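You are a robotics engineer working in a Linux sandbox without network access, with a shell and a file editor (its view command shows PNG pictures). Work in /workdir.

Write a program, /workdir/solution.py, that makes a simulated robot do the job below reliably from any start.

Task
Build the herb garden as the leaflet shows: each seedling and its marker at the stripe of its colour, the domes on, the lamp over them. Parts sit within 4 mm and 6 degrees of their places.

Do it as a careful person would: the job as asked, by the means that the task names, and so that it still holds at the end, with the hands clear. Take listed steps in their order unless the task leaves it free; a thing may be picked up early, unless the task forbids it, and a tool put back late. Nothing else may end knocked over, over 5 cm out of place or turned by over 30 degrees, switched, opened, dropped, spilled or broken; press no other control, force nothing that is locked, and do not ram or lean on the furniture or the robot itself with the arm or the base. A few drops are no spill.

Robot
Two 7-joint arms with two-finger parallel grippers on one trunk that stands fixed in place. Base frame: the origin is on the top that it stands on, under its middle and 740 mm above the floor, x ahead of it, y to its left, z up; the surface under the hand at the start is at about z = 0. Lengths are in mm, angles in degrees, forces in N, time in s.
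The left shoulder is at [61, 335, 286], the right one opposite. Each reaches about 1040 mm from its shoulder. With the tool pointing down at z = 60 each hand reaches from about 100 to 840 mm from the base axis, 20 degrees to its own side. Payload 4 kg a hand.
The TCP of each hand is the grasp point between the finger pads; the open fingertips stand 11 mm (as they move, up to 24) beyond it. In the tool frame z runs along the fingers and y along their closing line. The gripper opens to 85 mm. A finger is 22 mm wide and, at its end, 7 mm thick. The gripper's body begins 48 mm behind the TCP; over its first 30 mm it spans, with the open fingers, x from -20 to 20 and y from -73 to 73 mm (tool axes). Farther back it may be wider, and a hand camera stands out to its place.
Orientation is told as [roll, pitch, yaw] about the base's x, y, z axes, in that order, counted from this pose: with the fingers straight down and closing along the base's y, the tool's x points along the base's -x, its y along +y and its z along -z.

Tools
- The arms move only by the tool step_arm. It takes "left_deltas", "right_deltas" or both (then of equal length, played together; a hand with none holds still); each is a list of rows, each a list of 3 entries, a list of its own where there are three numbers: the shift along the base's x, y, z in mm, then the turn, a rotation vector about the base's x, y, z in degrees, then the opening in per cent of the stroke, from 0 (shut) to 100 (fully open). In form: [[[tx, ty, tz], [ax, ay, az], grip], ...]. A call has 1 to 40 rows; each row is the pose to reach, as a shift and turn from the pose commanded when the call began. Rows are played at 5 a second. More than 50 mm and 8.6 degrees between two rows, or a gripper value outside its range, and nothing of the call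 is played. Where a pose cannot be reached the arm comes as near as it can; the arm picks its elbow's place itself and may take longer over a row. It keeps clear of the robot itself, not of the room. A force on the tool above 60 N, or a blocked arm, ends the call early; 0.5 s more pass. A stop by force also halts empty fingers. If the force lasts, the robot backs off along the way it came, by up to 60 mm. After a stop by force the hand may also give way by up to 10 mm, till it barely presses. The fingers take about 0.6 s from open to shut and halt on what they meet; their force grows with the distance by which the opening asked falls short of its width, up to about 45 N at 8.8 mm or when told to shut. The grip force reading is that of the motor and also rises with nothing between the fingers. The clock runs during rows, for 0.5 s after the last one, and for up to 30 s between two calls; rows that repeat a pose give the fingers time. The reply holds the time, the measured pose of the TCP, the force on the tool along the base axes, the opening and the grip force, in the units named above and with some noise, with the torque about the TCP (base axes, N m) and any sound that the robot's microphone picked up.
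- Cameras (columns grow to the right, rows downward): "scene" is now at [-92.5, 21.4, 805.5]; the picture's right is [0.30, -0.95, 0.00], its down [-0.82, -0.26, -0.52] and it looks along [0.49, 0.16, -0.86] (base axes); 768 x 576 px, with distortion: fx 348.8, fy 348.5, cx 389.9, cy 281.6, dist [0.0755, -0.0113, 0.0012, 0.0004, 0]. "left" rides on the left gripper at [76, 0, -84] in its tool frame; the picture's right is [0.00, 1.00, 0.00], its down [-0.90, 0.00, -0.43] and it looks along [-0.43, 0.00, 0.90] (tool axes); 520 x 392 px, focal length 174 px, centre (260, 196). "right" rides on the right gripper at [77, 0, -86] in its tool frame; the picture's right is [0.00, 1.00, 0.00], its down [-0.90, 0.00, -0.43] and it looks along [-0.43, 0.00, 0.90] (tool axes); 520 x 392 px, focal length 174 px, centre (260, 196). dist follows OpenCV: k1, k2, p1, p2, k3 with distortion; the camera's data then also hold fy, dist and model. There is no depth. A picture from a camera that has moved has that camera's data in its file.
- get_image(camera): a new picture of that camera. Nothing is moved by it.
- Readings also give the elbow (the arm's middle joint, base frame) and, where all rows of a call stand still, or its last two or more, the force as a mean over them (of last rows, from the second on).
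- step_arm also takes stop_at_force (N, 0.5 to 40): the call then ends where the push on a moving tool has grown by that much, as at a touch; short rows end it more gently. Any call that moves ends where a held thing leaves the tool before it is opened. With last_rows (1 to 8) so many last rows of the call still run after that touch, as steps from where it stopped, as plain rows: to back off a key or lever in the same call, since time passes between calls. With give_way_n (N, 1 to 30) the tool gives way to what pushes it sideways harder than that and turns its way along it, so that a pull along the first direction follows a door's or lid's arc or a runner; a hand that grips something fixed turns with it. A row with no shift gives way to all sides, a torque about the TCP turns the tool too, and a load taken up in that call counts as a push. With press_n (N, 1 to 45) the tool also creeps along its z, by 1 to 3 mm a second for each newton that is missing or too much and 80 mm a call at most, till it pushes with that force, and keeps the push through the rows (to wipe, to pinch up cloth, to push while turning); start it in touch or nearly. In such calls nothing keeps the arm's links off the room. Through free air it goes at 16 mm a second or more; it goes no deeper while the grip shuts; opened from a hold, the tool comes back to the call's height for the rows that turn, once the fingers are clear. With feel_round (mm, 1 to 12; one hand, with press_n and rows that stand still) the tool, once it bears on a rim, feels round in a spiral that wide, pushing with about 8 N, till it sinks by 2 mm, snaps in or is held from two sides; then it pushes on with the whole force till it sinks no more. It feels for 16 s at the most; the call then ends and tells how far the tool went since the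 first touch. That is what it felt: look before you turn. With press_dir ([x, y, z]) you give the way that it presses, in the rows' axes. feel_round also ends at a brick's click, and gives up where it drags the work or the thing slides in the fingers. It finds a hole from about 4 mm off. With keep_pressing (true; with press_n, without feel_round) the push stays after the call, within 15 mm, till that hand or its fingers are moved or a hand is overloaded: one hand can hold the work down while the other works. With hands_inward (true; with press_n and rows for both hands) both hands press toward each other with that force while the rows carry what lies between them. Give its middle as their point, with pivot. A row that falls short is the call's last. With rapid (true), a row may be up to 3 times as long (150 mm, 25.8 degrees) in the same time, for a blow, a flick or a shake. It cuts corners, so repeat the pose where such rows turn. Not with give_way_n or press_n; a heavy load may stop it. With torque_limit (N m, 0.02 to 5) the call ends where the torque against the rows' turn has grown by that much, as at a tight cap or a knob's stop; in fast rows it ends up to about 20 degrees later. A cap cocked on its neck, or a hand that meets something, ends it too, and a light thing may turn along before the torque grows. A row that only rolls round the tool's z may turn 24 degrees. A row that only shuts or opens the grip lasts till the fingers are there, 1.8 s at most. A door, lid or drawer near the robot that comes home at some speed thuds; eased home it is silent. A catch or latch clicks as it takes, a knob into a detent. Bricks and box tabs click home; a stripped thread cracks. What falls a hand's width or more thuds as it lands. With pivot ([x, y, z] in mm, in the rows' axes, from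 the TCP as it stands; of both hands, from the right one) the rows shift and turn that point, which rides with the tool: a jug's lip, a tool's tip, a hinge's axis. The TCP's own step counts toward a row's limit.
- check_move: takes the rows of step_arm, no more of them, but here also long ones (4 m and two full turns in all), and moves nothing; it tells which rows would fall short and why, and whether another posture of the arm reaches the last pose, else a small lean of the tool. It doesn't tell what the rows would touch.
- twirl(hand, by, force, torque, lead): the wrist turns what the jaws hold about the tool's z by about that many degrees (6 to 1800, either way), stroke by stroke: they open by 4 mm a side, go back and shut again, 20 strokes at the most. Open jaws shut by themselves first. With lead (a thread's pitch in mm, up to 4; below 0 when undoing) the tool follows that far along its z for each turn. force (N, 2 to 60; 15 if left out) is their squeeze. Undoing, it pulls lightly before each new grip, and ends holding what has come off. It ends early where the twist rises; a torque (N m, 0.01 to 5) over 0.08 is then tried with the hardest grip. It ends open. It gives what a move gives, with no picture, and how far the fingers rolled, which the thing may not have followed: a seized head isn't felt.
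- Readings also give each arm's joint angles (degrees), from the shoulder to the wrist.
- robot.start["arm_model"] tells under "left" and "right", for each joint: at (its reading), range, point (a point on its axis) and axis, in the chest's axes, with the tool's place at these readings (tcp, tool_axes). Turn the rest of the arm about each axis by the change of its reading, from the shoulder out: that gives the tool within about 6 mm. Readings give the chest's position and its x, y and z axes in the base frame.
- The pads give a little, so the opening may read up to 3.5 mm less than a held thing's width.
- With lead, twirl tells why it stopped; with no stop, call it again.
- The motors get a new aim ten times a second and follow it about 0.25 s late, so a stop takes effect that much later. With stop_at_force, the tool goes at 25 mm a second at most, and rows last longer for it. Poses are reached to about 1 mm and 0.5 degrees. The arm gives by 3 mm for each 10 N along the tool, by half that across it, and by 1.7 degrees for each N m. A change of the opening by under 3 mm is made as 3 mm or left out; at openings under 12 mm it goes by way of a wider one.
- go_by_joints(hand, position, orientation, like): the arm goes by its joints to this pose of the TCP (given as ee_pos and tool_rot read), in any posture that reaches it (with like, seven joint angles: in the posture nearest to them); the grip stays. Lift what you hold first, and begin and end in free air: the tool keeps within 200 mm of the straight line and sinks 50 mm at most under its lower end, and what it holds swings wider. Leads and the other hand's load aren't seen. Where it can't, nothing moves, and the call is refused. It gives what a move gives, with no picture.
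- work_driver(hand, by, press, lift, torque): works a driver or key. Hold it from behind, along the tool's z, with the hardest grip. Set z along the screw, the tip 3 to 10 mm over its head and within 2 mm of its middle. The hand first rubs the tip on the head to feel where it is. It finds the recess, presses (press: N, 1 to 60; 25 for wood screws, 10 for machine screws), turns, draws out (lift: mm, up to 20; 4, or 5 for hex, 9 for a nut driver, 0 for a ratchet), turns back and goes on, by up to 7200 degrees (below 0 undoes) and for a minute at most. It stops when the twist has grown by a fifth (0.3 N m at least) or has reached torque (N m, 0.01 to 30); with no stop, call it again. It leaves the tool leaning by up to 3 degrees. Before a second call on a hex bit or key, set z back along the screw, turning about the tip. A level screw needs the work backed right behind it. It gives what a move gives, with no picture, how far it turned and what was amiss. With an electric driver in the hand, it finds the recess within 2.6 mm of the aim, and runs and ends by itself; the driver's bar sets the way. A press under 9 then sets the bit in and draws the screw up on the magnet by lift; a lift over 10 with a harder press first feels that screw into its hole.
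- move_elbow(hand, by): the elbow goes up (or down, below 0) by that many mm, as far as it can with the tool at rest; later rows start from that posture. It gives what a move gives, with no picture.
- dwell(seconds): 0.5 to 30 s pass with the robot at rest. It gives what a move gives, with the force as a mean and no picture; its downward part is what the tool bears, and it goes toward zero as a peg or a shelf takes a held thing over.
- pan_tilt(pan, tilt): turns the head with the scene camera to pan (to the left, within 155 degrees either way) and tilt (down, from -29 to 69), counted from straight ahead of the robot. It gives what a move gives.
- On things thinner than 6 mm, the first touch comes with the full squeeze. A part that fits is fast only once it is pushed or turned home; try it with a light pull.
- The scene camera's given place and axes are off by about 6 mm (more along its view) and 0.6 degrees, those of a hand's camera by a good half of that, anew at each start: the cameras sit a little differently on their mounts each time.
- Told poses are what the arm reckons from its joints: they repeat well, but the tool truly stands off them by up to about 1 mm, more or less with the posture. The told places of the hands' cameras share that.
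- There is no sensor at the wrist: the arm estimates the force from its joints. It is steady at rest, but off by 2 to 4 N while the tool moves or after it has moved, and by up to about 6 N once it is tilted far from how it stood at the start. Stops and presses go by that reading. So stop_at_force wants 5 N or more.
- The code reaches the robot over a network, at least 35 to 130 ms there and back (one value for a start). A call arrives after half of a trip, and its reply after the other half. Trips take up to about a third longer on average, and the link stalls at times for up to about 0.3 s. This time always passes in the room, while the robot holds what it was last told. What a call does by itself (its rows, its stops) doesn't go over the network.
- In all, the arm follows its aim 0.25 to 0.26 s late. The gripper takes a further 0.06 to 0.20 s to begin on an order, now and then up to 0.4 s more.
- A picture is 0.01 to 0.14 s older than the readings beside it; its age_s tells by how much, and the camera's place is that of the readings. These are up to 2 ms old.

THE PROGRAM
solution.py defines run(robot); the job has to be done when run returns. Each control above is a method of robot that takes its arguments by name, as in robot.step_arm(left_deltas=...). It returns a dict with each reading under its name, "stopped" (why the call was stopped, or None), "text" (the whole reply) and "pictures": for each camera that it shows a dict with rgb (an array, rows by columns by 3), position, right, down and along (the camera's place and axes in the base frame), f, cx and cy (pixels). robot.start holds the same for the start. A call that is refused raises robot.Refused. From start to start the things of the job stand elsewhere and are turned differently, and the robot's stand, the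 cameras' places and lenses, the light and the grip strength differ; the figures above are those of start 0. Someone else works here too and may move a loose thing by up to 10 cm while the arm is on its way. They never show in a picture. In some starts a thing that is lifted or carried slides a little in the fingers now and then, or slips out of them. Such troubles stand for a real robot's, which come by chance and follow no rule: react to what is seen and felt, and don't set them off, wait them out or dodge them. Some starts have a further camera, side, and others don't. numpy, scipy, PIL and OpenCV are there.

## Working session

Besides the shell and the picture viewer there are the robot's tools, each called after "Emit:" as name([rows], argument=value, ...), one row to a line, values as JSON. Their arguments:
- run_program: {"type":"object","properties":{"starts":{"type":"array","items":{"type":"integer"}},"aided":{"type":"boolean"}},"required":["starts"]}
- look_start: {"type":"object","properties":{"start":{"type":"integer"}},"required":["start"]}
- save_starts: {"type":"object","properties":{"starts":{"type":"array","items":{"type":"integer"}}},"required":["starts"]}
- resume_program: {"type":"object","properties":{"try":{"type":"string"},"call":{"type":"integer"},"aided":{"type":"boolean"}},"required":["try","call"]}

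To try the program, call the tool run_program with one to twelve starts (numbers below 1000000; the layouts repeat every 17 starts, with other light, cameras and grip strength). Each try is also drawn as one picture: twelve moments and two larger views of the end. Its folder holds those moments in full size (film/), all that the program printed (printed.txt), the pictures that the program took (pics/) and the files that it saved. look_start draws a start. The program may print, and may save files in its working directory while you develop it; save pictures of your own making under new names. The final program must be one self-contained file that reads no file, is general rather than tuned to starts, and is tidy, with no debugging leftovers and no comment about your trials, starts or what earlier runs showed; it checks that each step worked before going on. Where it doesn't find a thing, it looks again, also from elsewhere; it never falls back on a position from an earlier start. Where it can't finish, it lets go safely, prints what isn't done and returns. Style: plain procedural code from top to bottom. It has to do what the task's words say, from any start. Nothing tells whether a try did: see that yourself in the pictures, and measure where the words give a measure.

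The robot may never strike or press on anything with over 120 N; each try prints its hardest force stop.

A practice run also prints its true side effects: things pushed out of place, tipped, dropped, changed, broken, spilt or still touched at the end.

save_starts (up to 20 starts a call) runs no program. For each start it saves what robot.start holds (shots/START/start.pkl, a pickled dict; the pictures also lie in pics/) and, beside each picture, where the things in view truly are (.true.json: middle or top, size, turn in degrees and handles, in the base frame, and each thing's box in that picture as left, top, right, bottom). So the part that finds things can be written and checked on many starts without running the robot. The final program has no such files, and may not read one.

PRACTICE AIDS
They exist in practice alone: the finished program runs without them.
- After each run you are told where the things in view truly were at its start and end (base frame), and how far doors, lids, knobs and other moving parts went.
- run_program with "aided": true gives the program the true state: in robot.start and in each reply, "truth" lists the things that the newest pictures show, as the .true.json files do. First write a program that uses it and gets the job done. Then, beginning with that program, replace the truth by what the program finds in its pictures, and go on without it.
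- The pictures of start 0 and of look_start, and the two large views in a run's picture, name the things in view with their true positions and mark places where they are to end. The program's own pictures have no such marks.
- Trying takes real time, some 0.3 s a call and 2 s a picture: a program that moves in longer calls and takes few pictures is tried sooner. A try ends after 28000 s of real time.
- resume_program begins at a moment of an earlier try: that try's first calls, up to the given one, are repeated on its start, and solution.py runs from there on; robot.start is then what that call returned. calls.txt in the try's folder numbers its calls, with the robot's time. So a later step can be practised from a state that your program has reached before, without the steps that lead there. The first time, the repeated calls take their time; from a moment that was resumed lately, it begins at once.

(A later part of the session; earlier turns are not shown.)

```bash
cd /workdir && wc -l src/*.py && cat src/f_job.py | sed -n 1,420p
```

```text
   85 src/a_frames.py
  225 src/b_models.py
  537 src/c_vision.py
  263 src/d_motion.py
  109 src/e_survey.py
  836 src/f_job.py
 2055 total


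# ---------------------------------------------------------------- keeping track of the parts

# How far a pose may be off: on the table, in a stack, in its seat and in the fingers.
NEARBY, ASTRAY = (3., 3., 0.7, 0.15, 0.15, 1.5), (6., 6., 0.7, 0.15, 0.15, 4.)
SNUG, LEANING = (0.8, 0.8, 0.4, 0.1, 0.1, 0.4), (0.8, 0.8, 0.4, 0.7, 0.7, 1.)
IN_PLACE, ASKEW = (2., 2., 2., 2., 2., 2.), (5., 5., 6., 7., 7., 4.)
FIRM, SHIFTED, TURNED = (1., 0.6, 1., 0.4, 1., 0.4), (5., 0.6, 5., 0.4, 1.5, 0.4), (6., 0.6, 6., 0.4, 10., 0.4)
# The tilts, and the turns about its own axis, at which a part that has fallen can come to rest.
TIPPED = {"float": [(98.8, 0.), (90., 0.)], "pot": [(76.5, 0.), (180., 0.)], "seedling": [(90., 0.), (82.4, 0.)],
          "marker": [(96.5, 0.), (90., 90.)], "dome": [(90., 0.), (180., 0.)], "post": [(90., 0.)],
          "lamp": [(90., 0.), (180., 0.)]}
# In how many directions a part fits its place.
WAYS = {"float": 24, "pot": 24, "seedling": 24, "marker": 2, "dome": 24, "post": 4}
# Where the parts that cannot stand by themselves can wait: in the rack, or a marker across the empty socket.
HOLDERS = {"marker": [("rack", pose(x, 0., 8.)) for x in RACK_SLOTS]
           + [("tank", pose(0., SOCKET_Y, 34.5, yaw)) for yaw in (0., 90.)],
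           "post": [("rack", pose(RACK_POST, 0., 6.))]}


def kind_of(name):
    return name.rstrip(" 123").split()[-1]


def is_round(name):
    return name.rstrip(" 123") in ROUND


def upright(T):
    return tilt(T) < 25


def ways(name):
    return WAYS.get(kind_of(name), 1)


def stances(name):
    """The poses in which a part can rest at the origin, the upright one first."""
    tipped = [pose(roll=angle) @ pose(yaw=spin) for angle, spin in TIPPED.get(kind_of(name), ())]
    return [np.eye(4)] + [raised(T, -apply(T, corners_of(parts[name]["model"]))[:, 2].min()) for T in tipped]


def stance_like(name, T):
    return min(stances(name), key=lambda stance: abs(tilt(stance) - tilt(T)) + 45 * abs(stance[2, 0] - abs(T[2, 0])))


def laid_flat(name, T):
    """The pose on the table that comes nearest to this one."""
    hub, stance = hub_of(parts[name]["model"]), stance_like(name, T)
    flat = pose(yaw=bearing(T[:, 2]) + 90 if abs(stance[2, 2]) < 0.9 else bearing(T[:, 0])) @ stance
    flat[:2, 3] += (apply(T, hub) - apply(flat, hub))[:2]
    return flat


def settle(name):
    """Bring the estimate of a loose part back to the height and the tilt at which it rests."""
    stance = parts[name].get("stance", np.eye(4))
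    flat = parts[name]["pose"] @ inverse(stance)
    relocate(name, pose(*flat[:2, 3], 0., bearing(flat[:, 0])) @ stance)


def recognise(view, name, spread):
    """Fit a part from where it is thought to be; the merit says how well edges and colour agree."""
    model, others = parts[name]["model"], all_but(name)
    found = fit([view], model, parts[name]["pose"], spread, others)
    # Colour says less of a part that sits in another, and nothing of a clear or a thin one.
    leniency = 0.1 if parts[name]["on"] is None else 1. if kind_of(name) in ("dome", "float") else 0.4
    found["merit"] = min(found["support"], colour_share(view, model, found["pose"], others) + leniency)
    if parts[name]["on"] is None:       # a good silhouette makes up for faint edges or a side in the shade
        score = match(view, model, found["pose"], pyramids(view, model), 0.)[0]
        found["merit"] = max(found["merit"], (found["support"] + score) / 2 - 0.05)
    found["merit"] *= found["count"] > 15
    return found


def move_stack(name, T):
    """Give a part a new pose, and with it the stack that it belongs to."""
    base = root(name)
    relocate(base, T @ inverse(parts[name]["pose"]) @ parts[base]["pose"])


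def anchor(name):
    """The part by which the stack of a part is best recognised."""
    return "deck" if root(name) == root("deck") else root(name)


def strangers(name):
    return [other for other in parts if root(other) != root(name)]


def leads(view, name, poses, around=None):
    """Scores and poses at which a view may show a part that rests as in one of these poses, best first."""
    ignore, found = explained(view, strangers(name)), []
    for T in poses:
        turns = 1 if is_round(name) and abs(T[2, 2]) > 0.99 else 20
        found += search(view, parts[name]["model"], T, turns, ignore, 3, around)
    hub = hub_of(parts[name]["model"])
    return sorted((lead for lead in found if clutter_distance(apply(lead[1], [hub])) > 0), key=rating, reverse=True)


def seek(view, name):
    """Fits of a part that may have been moved, but has not fallen."""
    before, fits = parts[name]["pose"], []
    for _, T in leads(view, name, [before], None if parts[name].get("lost") else (before[:3, 3], 250.)):
        move_stack(name, T)
        move_stack(name, recognise(view, name, ASTRAY)["pose"])
        fits.append(recognise(view, name, NEARBY))
    move_stack(name, before)
    return fits


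def in_plain_view(view, name):
    return share_in_sight(view, parts[name]["model"], parts[name]["pose"], strangers(name)) > 0.42


def spot(view, name):
    """Update a resting part and its stack from a view, also where it has been moved; whether the view shows it.

    A view of a few edges only may refine the pose, but is not trusted with a leap.
    """
    settle(root(name))
    base = anchor(name)
    best, lost = recognise(view, base, SNUG), parts[base].get("lost")
    if lost or (best["merit"] < 0.9 and in_plain_view(view, base)):
        fits = [recognise(view, base, NEARBY)]
        if lost or max(best["merit"], fits[0]["merit"]) < 0.6:
            fits += seek(view, base)
        better = [found for found in fits if found["merit"] > max(best["merit"] + 0.05, 0.55)]
        best = max(better, key=lambda found: found["merit"], default=best)
    if best["merit"] < 0.5:
        return False
    move_stack(base, best["pose"])
    parts[base]["lost"] = False
    if name != base:
        found = recognise(view, name, SNUG if name == "tank" else LEANING)
        if found["merit"] > 0.5:
            relocate(name, found["pose"])
    return True


def review(view, around):
    """Update the loose parts near a point that the view shows well."""
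    for name, part in parts.items():
        near = norm(part["pose"][:2, 3] - around[:2]) < 280
        if near and name == anchor(name) and name not in ["robot"] + carried():
            if share_in_sight(view, part["model"], part["pose"], strangers(name)) > 0.7:
                spot(view, name)


def free_holders(name):
    """The host and seat of each holder in which a part could stand."""
    taken = np.array([parts[other]["pose"][:2, 3] for other in all_but(name) if kind_of(other) in HOLDERS])
    return [(host, seat) for host, seat in HOLDERS.get(kind_of(name), ())
            if norm(taken - (parts[host]["pose"] @ seat)[:2, 3]).min() > 5]


def in_a_seat(view, name, seats):
    """Whether a view shows that a fallen part has dropped into one of these seats."""
    before = dict(parts[name])
    for host, seat in seats:
        parts[name].update(on=host, pose=parts[host]["pose"] @ seat)
        found = recognise(view, name, IN_PLACE)
        if found["merit"] > 0.65 and found["count"] > 30:
            return True
    parts[name].update(before)
    return False


def pin_down(views, name):
    """The merit, pose and stance of a fallen part as two views show it, on the table or on other things."""
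    model, others, fits = parts[name]["model"], all_but(name), []
    masks = [pyramids(view, model, explained(view, others)) for view in views]
    for _, lead in leads(views[0], name, stances(name))[:6]:
        free = triangulate(views, model, masks, lead)
        for T, spread in ((lead, ASTRAY), (laid_flat(name, free), ASTRAY), (free, ASKEW)):
            found = fit(views, model, fit(views, model, T, spread, others)["pose"], np.divide(spread, 2), others)
            score = np.mean([match(view, model, found["pose"], mask, 0.)[0] for view, mask in zip(views, masks)])
            off = difference(laid_flat(name, found["pose"]), found["pose"])
            nearly_flat = abs(off[2]) < 6 and abs(tilt(found["pose"]) - tilt(stance_like(name, found["pose"]))) < 10
            merit = (found["support"] + score) / 2 - (T is free) * (0.15 if nearly_flat else 0.04)
            fits.append((merit, found["pose"], found["pose"] if T is free else T))
    return max(fits, key=rating, default=(0., None, None))


def track_down(view, name):
    """Find a fallen part from this view and from a closer one; whether it is found."""
    part = parts[name]
    for _, T in leads(view, name, stances(name))[:1]:
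        part["pose"], size = T, norm(np.ptp(corners_of(part["model"]), axis=0))
        looks = (look_at(apply(T, hub_of(part["model"])), far + size / 2, earlier=[view]) for far in (180., 230., 290.))
        close = next(filter(None, looks), None)
        merit, found, stance = pin_down([close, view], name) if close else (0., None, None)
        if merit > 0.52:
            spin = pose(yaw=(bearing(stance[2]) - 90) * (is_round(name) and not upright(stance)))
            part.update(pose=found @ spin, stance=stance @ spin)
            return True
    return False


def find(name, seats):
    """Look for a part, first where it was and then all over the table."""
    settle(root(name))
    views, last = [], np.r_[parts[name]["pose"][:2, 3], 30.]
    fallen = name not in ("tank", "rack") and parts[name]["on"] is None
    for point in [last, last] + hiding_places(last):
        view = look_at(point, 300., earlier=views[-1:])
        if view:
            views.append(view)
            if (in_a_seat(view, name, seats) or track_down(view, name)) if fallen else spot(view, name):
                parts[name]["lost"] = False
                return
    raise RuntimeError(f"the {name} is nowhere to be seen")


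def measure_load(view):
    """Update the pose of the part in the fingers, where it may have slid; whether the view shows it."""
    hand, name = view["hand"], load(view["hand"])
    part, grip = parts[name], view["tool"] @ pose(z=fingertip(width_of(hand)) - 8)
    narrowing = (width_of(hand) + 0.7) / part["width"] if kind_of(name) in SQUEEZE else 1.
    squeeze = inverse(part["hold"]) @ np.diag([1., narrowing, 1., 1.]) @ part["hold"]
    start, best = view["tool"] @ part["hold"] @ squeeze, None
    for spread in (FIRM, SHIFTED, TURNED):
        found = fit([view], part["model"], start, spread, all_but(name), grip)
        found["hold"] = inverse(view["tool"]) @ found["pose"] @ inverse(squeeze)
        if best is None or (best["support"] < 0.75 and found["support"] > best["support"] + 0.15):
            part["hold"], best = part["hold"] if best is None else found["hold"], found
    relocate(name, state["tool"][hand] @ best["hold"])
    return best["support"] > 0.35


# ---------------------------------------------------------------- choosing a grasp

# Where the fingertips meet a standing part, its width there and the sides on which the camera may stand.
ALL_ROUND = range(0, 360, 15)
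GRIPS = {
    "float": [((0, 0, 60), 7., ALL_ROUND)],
    "deck": [((x, -34, 8), 6., (90, 270)) for x in (40, -40)],
    "pot": [((0, 0, 42.5), 47., ALL_ROUND)],
    "seedling": [((0, 0, 49), 38., ALL_ROUND)],
    "marker": [((0, 0, 29), 4., (0, 180))],
    "dome": [((0, 0, 22), 56.6, ALL_ROUND)],
    "post": [((0, 0, 142), 14., (0, 90, 180, 270))],
    "lamp": [((0, LAMP_ARM, 4), 24.8, (90,))] + [((x, 0, 4), 32., (0, 180)) for x in (32, -32)]
    + [((0, LAMP_ARM, 4), 24.8, (270,))],
}
# Where a part that has tipped over can be pinched: the point, the direction of the closing line and the width.
X, Y, Z = np.eye(3)
PINCHES = {
    "float": [((0, 0, 8), X, 25.), ((0, 0, 34), X, 7.)],
    "pot": [((0, 0, 39.5), X, 56.), ((0, 0, 26), Z, 52.)],
    "seedling": [((0, 0, 44), X, 38.)],
    "marker": [((0, 0, 31), X, 34.), ((0, 0, 9), X, 14.), ((0, 0, 9), Y, 3.), ((0, 0, 38), Y, 4.)]
    + [((0, 0, 36), unit(side * X + slope * Z), width) for slope, width in ((0.4, 42.), (0.9, 44.)) for side in (-1, 1)]
    + [((0, 0, 25), Z, 50.)],
    "dome": [((0, 0, 22), X, 56.6)],
    "post": [((0, 0, z), axis, 14.) for z in (85, 40, 150) for axis in (X, Y)],
    "lamp": [((x, 0, 12.5), axis, width) for axis, width in ((Y, 32.), (Z, 25.)) for x in (45, -45)]
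    + [((0, LAMP_ARM, 12.5), X, 24.8)],
}
# How far a part goes into its place.
DEPTH = {"float": 17., "deck": 30., "pot": 38., "seedling": 48., "marker": 22., "dome": 44., "post": 37., "lamp": 20.}
LEANS = (0., 15., -15., 30., -30., 37., -37., 45., -45., 52., -52., 60.)
BEST_LEAN = {"marker": 20., "deck": -8.}    # let the camera see under the flange and past the deck
SQUEEZE = {"dome": 3.5, "pot": 7.}          # thin cups would turn oval in the full grip
PICK_GAPS, RELEASE_GAP = (16., 8.), 10.     # the narrow gap serves between close neighbours
DIP = (-1.9, 4.5)                           # the deck's pitch and roll as its first corner enters the tank
STANDOFF = 90.                              # from how far a hand comes in when a part changes hands
DETOUR = 12.                                # the cost of setting a part down on its way
PATIENCE = 60.                              # seconds of thought about the stopovers toward one place


def grips(name, T):
    """The grips for a part at this pose: a frame in the part with z up, the width and the camera's sides."""
    if upright(T):
        return [(pose(*point), width, headings) for point, width, headings in GRIPS[kind_of(name)]]
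    up, found = T[2, :3], []
    spin = pose(yaw=(bearing(up) + 90) * is_round(name))
    for point, axis, width in PINCHES.get(kind_of(name), ()):
        closing, frame = spin[:3, :3] @ axis, pose(*point)
        if abs(closing @ up) < 0.5:
            ahead = unit(np.cross(closing, up))
            frame[:3, :3] = np.c_[ahead, closing, np.cross(ahead, closing)]
            headings = ALL_ROUND if is_round(name) and tilt(T) > 170 else (0, 180)
            found += [(frame @ pose(z=-depth), width, headings) for depth in (10., 5., 2.5)]
    return found


@functools.cache
def grasp_pose(width, heading, lean):
    """The tool's pose in the frame of a grip; a leaning pad meets the part near its lower corner."""
    shift = 6 * np.clip(lean / 25, -1, 1)
    rise = (11 - abs(shift)) * abs(np.sin(np.radians(lean)))
    return pose(0., 0., rise, heading, lean) @ CAMERA_AHEAD @ pose(-shift, 0., -fingertip(width))


def grasps(name, T):
    """The costs, tool poses in the part's frame, widths and gaps of all grasps for a part at this pose."""
    rows = []
    for (rank, (grip, width, headings)), lean in itertools.product(enumerate(grips(name, T)), LEANS):
        off = abs(lean - BEST_LEAN.get(kind_of(name), 0.) * upright(T))
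        rows += [(0.15 * off + 0.004 * off ** 2 + rank + PICK_GAPS[0] - gap, grip @ grasp_pose(width, heading, lean), width, gap)
                 for heading in headings for gap in PICK_GAPS]
    return [np.array(column) for column in zip(*rows)]


def effort(hand, T):
    """A cost, from the arm's posture, for coming straight down to these poses; over 100 is out of reach."""
    azimuth, radius = to_polar(hand, T)[:2]
    cost = np.maximum(strain(hand, T), strain(hand, raised(T, 90.)))
    return cost + 0.02 * np.maximum(radius - 480, 0) + 0.1 * np.maximum(abs(azimuth) - 55, 0)


def crowding(hand, T, opening, obstacles, least=0.3):
    """A cost for what stands near the way straight down to a pose; 100 where it leaves less than the least room."""
    if margins(hand, [T], opening, (), obstacles).min() < least:
        return 100.
    spare = margins(hand, [raised(T, height) for height in (7., 35., 90., 150.)], opening, (), obstacles).min()
    return 100. if spare < least else 5 * max(0., 7. - spare)


def skyline(point):
    """The height that clears the garden near a point, and all loose parts anywhere."""
    near = norm(point[:2] - parts["tank"]["pose"][:2, 3]) < 300
    return max([85.] + [top(name) for name in parts if near and root(name) == "tank" and name != "post"])


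def hover(T):
    """The pose above a grasp from which the part is looked at."""
    return raised(T, max(45., skyline(T[:3, 3]) + 40 - T[2, 3]))


def turns_of(name):
    return np.array([pose(yaw=turn) for turn in np.linspace(0., 360., ways(name), endpoint=False)])


def seatings(hand, name, seat, tools, headings):
    """The costs and the tool's poses for setting a part down, by grasp and by the part's turn in its seat."""
    ends = seat @ turns_of(name) @ tools[:, None]
    lean = 180 - tilt(ends)
    costs = effort(hand, ends) + 0.02 * lean + 0.5 * np.maximum(lean - 45, 0) + 100 * (lean > 68)
    if name == "deck":
        costs += strain(hand, seat @ pose(0., 0., 0., 0., *DIP) @ tools[:, None])
    return costs + 0.015 * abs(to_polar(hand, ends)[3] - headings[:, None]), ends


def best_turn(hand, name, seat, grasp, width):
    """The least cost of setting a part down from one grasp, and the part's turn in its seat."""
    costs, ends = seatings(hand, name, seat, grasp[None], to_polar(hand, state["tool"][hand][None])[3])
    costs = [cost + (cost < 100 and crowding(hand, end, width + RELEASE_GAP, all_but(name), -2.))
             for cost, end in zip(costs[0], ends[0])]
    return min(costs), turns_of(name)[np.argmin(costs)]


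def pairings(name, start, seat, least, hands):
    """Ways to take a part and set it down, cheapest first by the arms' postures."""
    found = []
    for hand in hands if grips(name, start) else ():
        costs, tools, widths, gaps = grasps(name, start)
        picks, tried = start @ tools, np.reshape(state["tried"], (-1, 1, 4, 4))
        headings, now = to_polar(hand, picks)[3], to_polar(hand, state["tool"][hand])[3]
        costs += effort(hand, picks) + rests(hand) + 0.01 * abs(headings - now)
        costs += 5 * (norm((tried - picks) @ [30., 0., 50., 1.]) < 25).sum(0)
        near = np.flatnonzero(costs < least)
        totals, ends = seatings(hand, name, seat, tools[near], headings[near])
        totals += costs[near, None]
        found += [(totals[k, turn], hand, tools[near[k]], widths[near[k]], gaps[near[k]], ends[k, turn])
                  for k, turn in np.argwhere(totals < least)]
    return sorted(found, key=rating)


def choose_grasp(name, start, seat, known, least=100., hands=HANDS):
    """The cost, hand, grasp, width and gap that serve best at a part's start, on its way and at its seat, or None.

    known: the crowding at the poses that have been examined before.
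    """
    best, dead_ends, others = None, 0, all_but(name)
    for cost, hand, grasp, width, gap, end in pairings(name, start, seat, least, hands):
        if cost >= least or dead_ends > 5:
            break
        checks = {(hand, opening, np.rint(20 * T).astype(int).tobytes()): (T, opening, obstacles)
                  for T, opening, obstacles in ((start @ grasp, width + gap, parts), (end, width + RELEASE_GAP, others))}
        for key in sorted(checks, key=lambda key: key not in known):
            if cost < least and key not in known:
                known[key] = crowding(hand, *checks[key])
            cost += known.get(key, 0.)
        if cost < least:
            lifted, cargo = raised(start @ grasp, 70.), apply(inverse(grasp), cargo_points(name))
            if (any(routes(hand, state["rest"][hand], hover(start @ grasp), width + gap))
                    and any(routes(hand, lifted, raised(end, 70.), width, cargo, others))):
                least, best = cost, (cost, hand, grasp, width, gap)
            else:
                dead_ends += 1
    return best


def stopovers(name, near, stance):
    """Hosts and seats at which a part can be set down for a while; places on the table belong to the robot."""
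    if upright(stance) and kind_of(name) in HOLDERS:
        return free_holders(name)
    footprint = apply(stance, cargo_points(name)) * [1, 1, 0] + [0., 0., 25.]
    yaws = [0.] if is_round(name) and upright(stance) else np.arange(0., 360., 45.)
    spots = sorted(itertools.product(np.arange(140., 560., 60.), np.arange(-660., 700., 60.)),
                   key=lambda spot: norm(spot - near[:2]))
    places = (pose(x, y, 0., yaw) for x, y in spots for yaw in yaws)
    free = (("robot", place @ stance) for place in places if room(apply(place, footprint), all_but(name)).min() > 24)
    return list(itertools.islice(free, 160))


def out_of_reach(name):
    """Give up a plan; a loose part is then looked at anew."""
    if parts[name]["on"] is None:
        mark_lost(name)
    raise RuntimeError("no hand can take it to its place")


def plan_move(name, host, seat):
    """The hand, grasp, width, gap, host and seat of a standing part's next move: to its place, or to a stopover."""
    start, goal, known, begun = parts[name]["pose"], parts[host]["pose"] @ seat, {}, time.process_time()
    best, target = choose_grasp(name, start, goal, known), (host, seat)
```

```bash
cd /workdir && cat src/f_job.py | sed -n 420,1000p
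```

```text
    best, target = choose_grasp(name, start, goal, known), (host, seat)
    least = best[0] - DETOUR if best else 200.
    for number, (stop, place) in enumerate(stopovers(name, (2 * start[:3, 3] + goal[:3, 3]) / 3, np.eye(4))):
        if least < 12 + number / 3 or time.process_time() > begun + PATIENCE:
            break
        there = parts[stop]["pose"] @ place
        second = choose_grasp(name, there, goal, known, min(least - 3, 100.))
        first = second and choose_grasp(name, start, there, known, min(least - second[0], 100.))
        if first:
            least, best, target = first[0] + second[0], first, (stop, place)
    return best[1:] + target if best else out_of_reach(name)


def plan_pinch(name, goal):
    """The hand, grasp, width and gap for a part that has tipped over; the other hand is to take it to its goal."""
    start, (costs, tools, _, _), plans = parts[name]["pose"], grasps(name, np.eye(4)), []
    for hand in HANDS:
        onward = (seatings(partner(hand), name, goal, tools, 0 * costs)[0].min(1) + costs).min()
        best = choose_grasp(name, start, raised(start, 100.), {}, hands=[hand])
        plans += [(best[0] + min(onward, 50.), *best[1:])] if best else []
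    return min(plans, key=rating)[1:] if plans else out_of_reach(name)


def fingers_apart(grasp, width, other_grasp, opening):
    """The least room between a hand that holds a part and an open one that comes or goes, by their grasps."""
    boxes = np.sort(sum(finger_spans(width), HAND_BODY))
    points = np.vstack([apply(inverse(grasp) @ other_grasp @ pose(z=-back), hand_points(opening)[:, :3])
                        for back in (0., 25., 50.)])[:, None]
    return np.maximum(boxes[..., 0] - points, points - boxes[..., 1]).max(2).min()


def takeovers(giver, goal):
    """The costs, grasps, widths and gaps with which the other hand can take a load and set it down, cheapest first."""
    name, pinch, found = load(giver), inverse(held(giver)), []
    costs, tools, widths, gaps = grasps(name, np.eye(4))
    costs += np.minimum(seatings(partner(giver), name, goal, tools, 0 * costs)[0].min(1), 60.)
    for k in np.argsort(costs):
        apart = min(fingers_apart(pinch, width_of(giver), tools[k], widths[k] + gaps[k]),
                    fingers_apart(tools[k], widths[k], pinch, width_of(giver) + RELEASE_GAP))
        if apart > 2.5 and len(found) < 16:
            onward = best_turn(partner(giver), name, goal, tools[k], widths[k])[0]
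            found.append((costs[k] + 0.5 * min(onward, 100.) + 3 * max(0., 7. - apart), tools[k], widths[k], gaps[k]))
    return sorted(found, key=rating)


def plan_meeting(giver, goal):
    """Where the giver is to hold out its load, and the grasp, width and gap with which the other hand takes it."""
    taker, pinch, back, plans = partner(giver), inverse(held(giver)), pose(z=-STANDOFF), []
    turns = np.array([pose(yaw=SIDE[taker] * yaw, pitch=lean) @ pose(yaw=spin) for yaw in range(40, 150, 25)
                      for lean in range(15, 100, 15) for spin in range(0, 360, 20)]) @ pose(*-pinch[:3, 3])
    spots = np.array([pose(*spot) for spot in itertools.product((340, 420, 500), (-90, 0, 90), (250, 320))])
    places = (spots[:, None] @ turns).reshape(-1, 4, 4)
    for cost, grasp, width, gap in takeovers(giver, goal)[:8]:
        for hand, tools in ((giver, places @ pinch), (taker, places @ grasp)):
            inward = -SIDE[hand] * tools[:, 1, 2]
            cost += np.maximum(strain(hand, tools), strain(hand, tools @ back)) + 100 * (inward < 0.2)
            cost += 0.004 * (180 - tilt(tools)) ** 2 + 0.02 * abs(posture(hand, tools)[0][:, [4, 6]]).sum(1)
        plans += [(cost[k], places[k], grasp, width, gap) for k in np.argsort(cost)[:12] if cost[k] < 190]
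    for _, place, grasp, width, gap in sorted(plans, key=rating):
        offer, ready = place @ pinch, place @ grasp @ back
        spare = min(margins(giver, [offer, offer @ back], width_of(giver), cargo_of(giver)).min(),
                    margins(taker, [place @ grasp, ready], width + gap).min())
        if spare > 15 and max(strain(giver, offer), strain(taker, ready)) < 60 and way_to(giver, offer):
            if any(routes(taker, state["rest"][taker], ready, width + gap)):
                return offer, grasp, width, gap
    raise RuntimeError("the other hand cannot take it over from this hold")


# ---------------------------------------------------------------- picking up and setting in

def withdraw(hand, height):
    """Go straight up, gently at first."""
    here = state["aim"][hand]
    follow(hand, line(here, raised(here, 12.), 5.) + line(raised(here, 12.), raised(here, height), 18.))


def look_again(hand, name):
    """Update a part from the camera of the hand that is about to take it."""
    view = snapshot(hand)
    if not spot(view, name):
        parts[anchor(name)]["lost"] = True
        raise RuntimeError("it is no longer where it was")
    return view


def take_hold(name, hand, grasp, width, gap):
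    """Close the fingers on a part; whether they hold it. One that has tipped over may be held anyhow."""
    slide(hand, parts[name]["pose"] @ grasp, 3.)
    set_grip(hand, width - SQUEEZE.get(kind_of(name), STROKE))
    if not holds(hand):
        follow(hand, [state["aim"][hand]] * 2)
    anyhow = parts[name]["on"] is None and not upright(parts[name]["pose"])
    if not holds(hand) or not (anyhow or -SQUEEZE.get(kind_of(name), 6.) < width_of(hand) - width < 2.5):
        set_grip(hand, width + gap)
        return False
    off = difference(np.eye(4), inverse(state["tool"][hand]) @ parts[name]["pose"] @ grasp)
    hold = twist(off * [1, 0, 1, 0, 1, 0]) @ inverse(grasp)
    parts[name].update(on=hand, pose=state["tool"][hand] @ hold, hold=hold, width=max(width, width_of(hand)))
    return True


def pick_up(name, hand, grasp, width, gap):
    """Look at a part from above, take it with this grasp and lift it."""
    planned = parts[name]["pose"] @ grasp
    state["tried"].append(planned)
    state["grip"][hand] = min(100., 100 * (width + gap) / STROKE)
    travel(hand, hover(planned))
    review(look_again(hand, name), planned[:3, 3])
    goal = parts[name]["pose"] @ grasp
    if norm(difference(planned, goal)) > 12 or margins(hand, [goal], width + gap).min() < -1:
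        raise RuntimeError("it, or something beside it, is not where it was first seen")
    slide(hand, raised(goal, state["tool"][hand][2, 3] - goal[2, 3]))
    if creep(hand, raised(goal, 4.)):
        raise RuntimeError("the fingers met something on the way down")
    look_again(hand, name)
    if norm(difference(goal, parts[name]["pose"] @ grasp)[:3]) > 6:
        raise RuntimeError("it is not between the fingers")
    if not take_hold(name, hand, grasp, width, gap):
        parts[anchor(name)]["lost"] = True
        raise RuntimeError("the fingers did not get hold of it")
    withdraw(hand, 60.)


def hand_over(giver, goal):
    """Pass a part that was taken up lying to the other hand, which grasps it as if it stood; returns that hand."""
    name, taker = load(giver), partner(giver)
    if not measure_load(snapshot(giver)):
        raise RuntimeError("it does not sit in the fingers as it should")
    offer, grasp, width, gap = plan_meeting(giver, goal)
    travel(giver, offer)
    measure_load(snapshot(giver))
    state["grip"][taker] = min(100., 100 * (width + gap) / STROKE)
    ready, loose = parts[name]["pose"] @ grasp @ pose(z=-STANDOFF), width_of(giver) + RELEASE_GAP
    go(taker, ready)
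    for short in (45., 8.):
        stopped = creep(taker, parts[name]["pose"] @ grasp @ pose(z=-short))
        found = recognise(snapshot(taker), name, IN_PLACE)
        if stopped:
            break
        if found["merit"] > 0.45:
            relocate(name, found["pose"])
    if stopped or not take_hold(name, taker, grasp, width, gap):
        slide(taker, ready, 15.)
        raise RuntimeError("the other hand did not get hold of it")
    parts[name]["stance"] = np.eye(4)
    set_grip(giver, loose)
    slide(giver, state["aim"][giver] @ pose(z=-STANDOFF), 12.)
    retire(giver)
    return taker


def take_aim(view, host):
    """Measure in one picture the load and the part that is to take it; whether that part is seen."""
    if not measure_load(view) and host != "robot":
        raise RuntimeError("it does not sit in the fingers as it should")
    return host == "robot" or spot(view, host)


def look_past(view, host):
    """Take aim from a little aside, where the load hides least of its host; whether the host is seen."""
    hand, here, wanted = view["hand"], state["aim"][view["hand"]], [parts[host], parts[anchor(host)]]
    shifts = 110 * spokes(8) + [0., 0., 15.]
    shown = [sum(share_in_sight(view, part["model"], displaced(part["pose"], -shift), carried()) for part in wanted)
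             for shift in shifts]
    for aside in (displaced(here, shift) for shift in shifts[np.argsort(shown)[::-1]]):
        spare = margins(hand, [aside], width_of(hand), cargo_of(hand)).min()
        if strain(hand, aside) < strain(hand, here) + 20 and spare > 15 and way_to(hand, aside):
            go(hand, aside)
            seen = take_aim(snapshot(hand), host)
            go(hand, here)
            return seen
    return False


def over_seat(hand, host, seat, height):
    """The tool's pose at which its load is this high above a seat."""
    return raised(parts[host]["pose"] @ seat, height) @ inverse(held(hand))


def handiest(hand, host, seat):
    """The seat turned in the way that suits the hand and its present hold best; None if no way will do."""
    name = load(hand)
    cost, turn = best_turn(hand, name, parts[host]["pose"] @ seat, inverse(held(hand)), parts[name]["width"])
    return seat @ turn if cost < 100 else None


def carry_over(hand, host, seat, depth):
    """Bring the load over a seat until a picture agrees; returns the seat as it is to be taken."""
    for trip in range(6):
        turned, place = handiest(hand, host, seat), (parts[host]["pose"] @ seat)[:3, 3]
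        if turned is None:
            raise RuntimeError("its place cannot be reached with this hold")
        goal = over_seat(hand, host, turned, max(depth + 25, skyline(place) + 18 - place[2]))
        if trip and norm(difference(state["tool"][hand], goal)) < 12:
            slide(hand, raised(goal, -10.))
            return turned
        travel(hand, goal)
        view = snapshot(hand)
        seen = take_aim(view, host)
        if host != "robot" and not (seen and in_plain_view(view, anchor(host))):
            if not look_past(view, host) and not seen:
                break
    parts[anchor(host)]["lost"] = True
    raise RuntimeError(f"the {host} is not where it was")


def corner_first(hand, host, seat):
    """Dip one corner of the deck into the tank, draw it against the walls and level the deck.

    Returns the seat as it then lies, or None if the deck met something.
    """
    corner = pose(-135., -57.5)
    for shift, z, pitch, roll in ((0., 18., 0., 0.), (2.5, 14., 0., 0.), (2.5, 4., *DIP), (-1.3, 4., *DIP),
                                  (-1.3, 4., DIP[0], 0.), (-1.1, 4., 0., 0.)):
        tipped = seat @ corner @ pose(shift, shift, z, 0., pitch, roll) @ inverse(corner)
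        here, goal = state["aim"][hand], over_seat(hand, host, tipped, 0.)
        if follow(hand, spaced(lambda u: displaced(here, u * difference(here, goal)), 2.5, 1.), stop_at_force=8.):
            return None
    return seat @ pose(-0.8, -0.8)


def press_down(hand, host, seat):
    """Lower the load to a touch; whether there was one.

    A dome slides in the fingers before its touch is felt, and the deck may pivot in them unfelt.
    """
    if kind_of(load(hand)) == "dome":
        creep(hand, over_seat(hand, host, seat, -3.), 2.5, 7.)
        return True
    touched = creep(hand, over_seat(hand, host, seat, -8.), 2.5, 7.)
    if load(hand) == "deck":
        measure_load(snapshot(hand))
    return bool(touched)


def lower_home(hand, host, seat, depth, attempt):
    """Lower the load into its seat, farther aside with each attempt; if it does not go home, lift it again."""
    name = load(hand)
    take_aim(snapshot(hand), host)
    reach, angle = 0.6 * np.sqrt(max(attempt - 1, 0)), 2.4 * attempt
    tried = seat @ pose(reach * np.cos(angle), reach * np.sin(angle))
    slide(hand, over_seat(hand, host, tried, depth + 3), 3.)
    if name == "deck" and host == "tank":
        tried = corner_first(hand, host, tried)
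    touched = tried is not None and press_down(hand, host, tried)
    off = difference(parts[host]["pose"] @ seat, parts[name]["pose"])
    height = off[2]
    if touched and (host == "robot" or (height < 4 and norm(off[3:5]) < 2.2)):
        return True
    if 1.5 < abs(height - depth) < 8 and kind_of(name) in HOLDERS and host != "rack":
        # The touch tells how far along the camera's line of sight the tip really is.
        sight = parts[name]["pose"][:3, 3] - (state["tool"][hand] @ inverse(state["tool_in_camera"][hand]))[:3, 3]
        relocate(name, displaced(parts[name]["pose"], sight * (depth - height) / sight[2]))
        parts[name]["hold"], height = held(hand), depth
    slide(hand, raised(state["aim"][hand], max(depth - height, 0.) + 7), 4.)
    return False


def set_in(hand, host, seat):
    """Carry the load over its seat, lower it home, let go and rise."""
    name = load(hand)
    depth = DEPTH[kind_of(name)] if host != "robot" else 0.
    for attempt in range(12):
        if attempt % 4 == 0:
            turned = carry_over(hand, host, seat, depth)
            if creep(hand, over_seat(hand, host, turned, depth + 7)):
                raise RuntimeError("it met something above its place")
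        if lower_home(hand, host, turned, depth, attempt):
            parts[name].update(on=host if host != "robot" else None, pose=parts[host]["pose"] @ seat, stance=seat)
            set_grip(hand, parts[name]["width"] + RELEASE_GAP)
            withdraw(hand, 55.)
            return
    raise RuntimeError("it does not go into its place")


def sits(view, name, host, seat):
    """Whether a part is in its seat, by this view or by further ones; if not, it is noted as askew or lost."""
    # The deck on the tank's rim leans but little; the lamp hangs on a post that has play in its socket.
    aside, above, turn = {"deck": (3.5, 3., 2.), "lamp": (9., 8., 7.)}.get(name, (3.5, 4., 5.))
    views, askew = [view], None
    while view:
        spot(view, host)
        expected = parts[host]["pose"] @ seat
        relocate(name, expected)
        for spread in (IN_PLACE, ASKEW):
            found = recognise(view, name, spread)
            off = difference(expected, found["pose"])
            if found["merit"] > 0.55 and norm(off[:2]) < aside and abs(off[2]) < above and norm(off[3:]) < turn:
                return True
            if found["merit"] > (askew["merit"] if askew else 0.55):
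                askew = found
        view = len(views) < 3 and look_at(apply(expected, parts[name]["model"][0]["middle"]), 240., earlier=views)
        views.append(view)
    if askew:
        relocate(name, askew["pose"])
    else:
        mark_lost(name)
    return False


def put_down(hand):
    """Set the load down at a stopover; failing that, lower it where it is until it rests, and let go."""
    name = load(hand)
    for host, seat in stopovers(name, state["tool"][hand][:3, 3], stance_like(name, parts[name].get("stance", np.eye(4)))):
        if handiest(hand, host, seat) is not None:
            if succeeds(name, set_in, hand, host, seat):
                return
            break
    if load(hand):
        lowest = apply(parts[name]["pose"], cargo_points(name))[:, 2].min()
        creep(hand, raised(state["aim"][hand], -lowest - 3), force=6.)
        mark_lost(name)
        set_grip(hand, width_of(hand) + RELEASE_GAP)
        withdraw(hand, 70.)


def free_hand(hand):
    """After a trouble: rise clear and get rid of the load."""
    if not rests(hand) and state["tool"][hand][2, 3] < 260:
        withdraw(hand, 60.)
    if load(hand):
        put_down(hand)


def succeeds(name, action, *arguments):
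    """Carry out an action on a part, and say so if it fails."""
    try:
        action(*arguments)
        return True
    except (RuntimeError, state["robot"].Refused) as trouble:
        print(f"{name}: {trouble}")
        return False


# ---------------------------------------------------------------- the job

FLOAT_Z, DECK_Z, POT_Z, SEEDLING_Z, MARKER_Z, DOME_Z, POST_Z, LAMP_Z = 8., 52., -32., -28., -16., 9., 20., 170.


def leaflet(herbs):
    """The leaflet's steps: each part, the part that takes it and its pose there."""
    stations = list(enumerate(zip(STATIONS, herbs), 1))
    return ([("float", "tank", pose(*RING, FLOAT_Z)), ("deck", "tank", pose(z=DECK_Z))]
            + [(f"pot {i}", "deck", pose(x, HOLE_Y, POT_Z)) for i, (x, _) in stations]
            + [(herb + " seedling", "deck", pose(x, HOLE_Y, SEEDLING_Z)) for _, (x, herb) in stations]
            + [(herb + " marker", "deck", pose(x, SLOT_Y, MARKER_Z)) for _, (x, herb) in stations]
            + [(f"dome {i}", "deck", pose(x, HOLE_Y, DOME_Z)) for i, (x, _) in stations]
            + [("post", "tank", pose(0., SOCKET_Y, POST_Z)), ("lamp", "post", pose(0., -LAMP_ARM, LAMP_Z))])


def fetch(name, host, seat):
    """Take a part to its seat, by way of stopovers if need be, and make sure that it sits."""
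    for lost in [other for other in parts if parts[other].get("lost")]:
        find(lost, free_holders(lost) + [(host, seat)] * (lost == name))
    for _ in range(4):
        if upright(parts[name]["pose"]):
            hand, *pick, stop, place = plan_move(name, host, seat)
            pick_up(name, hand, *pick)
        else:
            hand, *pick = plan_pinch(name, parts[host]["pose"] @ seat)
            pick_up(name, hand, *pick)
            hand, stop, place = hand_over(hand, parts[host]["pose"] @ seat), host, seat
        set_in(hand, stop, place)
        if place is seat:
            if not sits(snapshot(hand), name, host, seat):
                raise RuntimeError("it does not sit right")
            return
    raise RuntimeError("it gets no nearer to its place")


def install(name, host, seat):
    """Do one step of the leaflet, starting it anew after a trouble; whether it is done."""
    state["tried"] = []
    for _ in range(10):
        if succeeds(name, fetch, name, host, seat):
            return True
        for hand in HANDS:
            succeeds(name, free_hand, hand)
    return False


def inspect(steps):
    """Look at the finished garden; the steps whose part is in sight but no longer in its seat."""
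    view, amiss = look_at(apply(parts["deck"]["pose"], [0., 0., 40.]), 330.), []
    for name, host, seat in steps if view else []:
        outermost, part = kind_of(name) in ("marker", "dome", "lamp"), parts[name]
        if outermost and share_in_sight(view, part["model"], part["pose"], all_but(name)) > 0.5:
            amiss += [] if sits(view, name, host, seat) else [(name, host, seat)]
    return amiss


def build():
    steps = leaflet(survey())
    for number, step in enumerate(steps):
        if not install(*step):
            raise RuntimeError("not done: " + ", ".join(name for name, _, _ in steps[number:]))
    amiss = [step[0] for step in inspect(steps) if not install(*step)]
    if amiss:
        raise RuntimeError("not in place: " + ", ".join(amiss))


def begin(robot):
    state.update(robot=robot, tool={}, aim={}, rest={}, grip={hand: 100. for hand in HANDS}, calibrated=False,
                 mount={hand: np.eye(4) for hand in HANDS}, offsets={hand: [] for hand in HANDS}, tool_in_camera={},
                 free=np.zeros(len(GRID), bool), bare=np.zeros(len(GRID), bool))
    parts.clear()
    parts["robot"] = dict(model=MODELS["robot"], pose=np.eye(4), on=None)
    take_readings(robot.start)


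def run(robot):
    begin(robot)
    if succeeds("The herb garden is not finished", build):
        print("The herb garden is built.")
    if "table" in state:
        for hand in HANDS:
            succeeds(f"The {hand} hand is not at rest", retire, hand)
```

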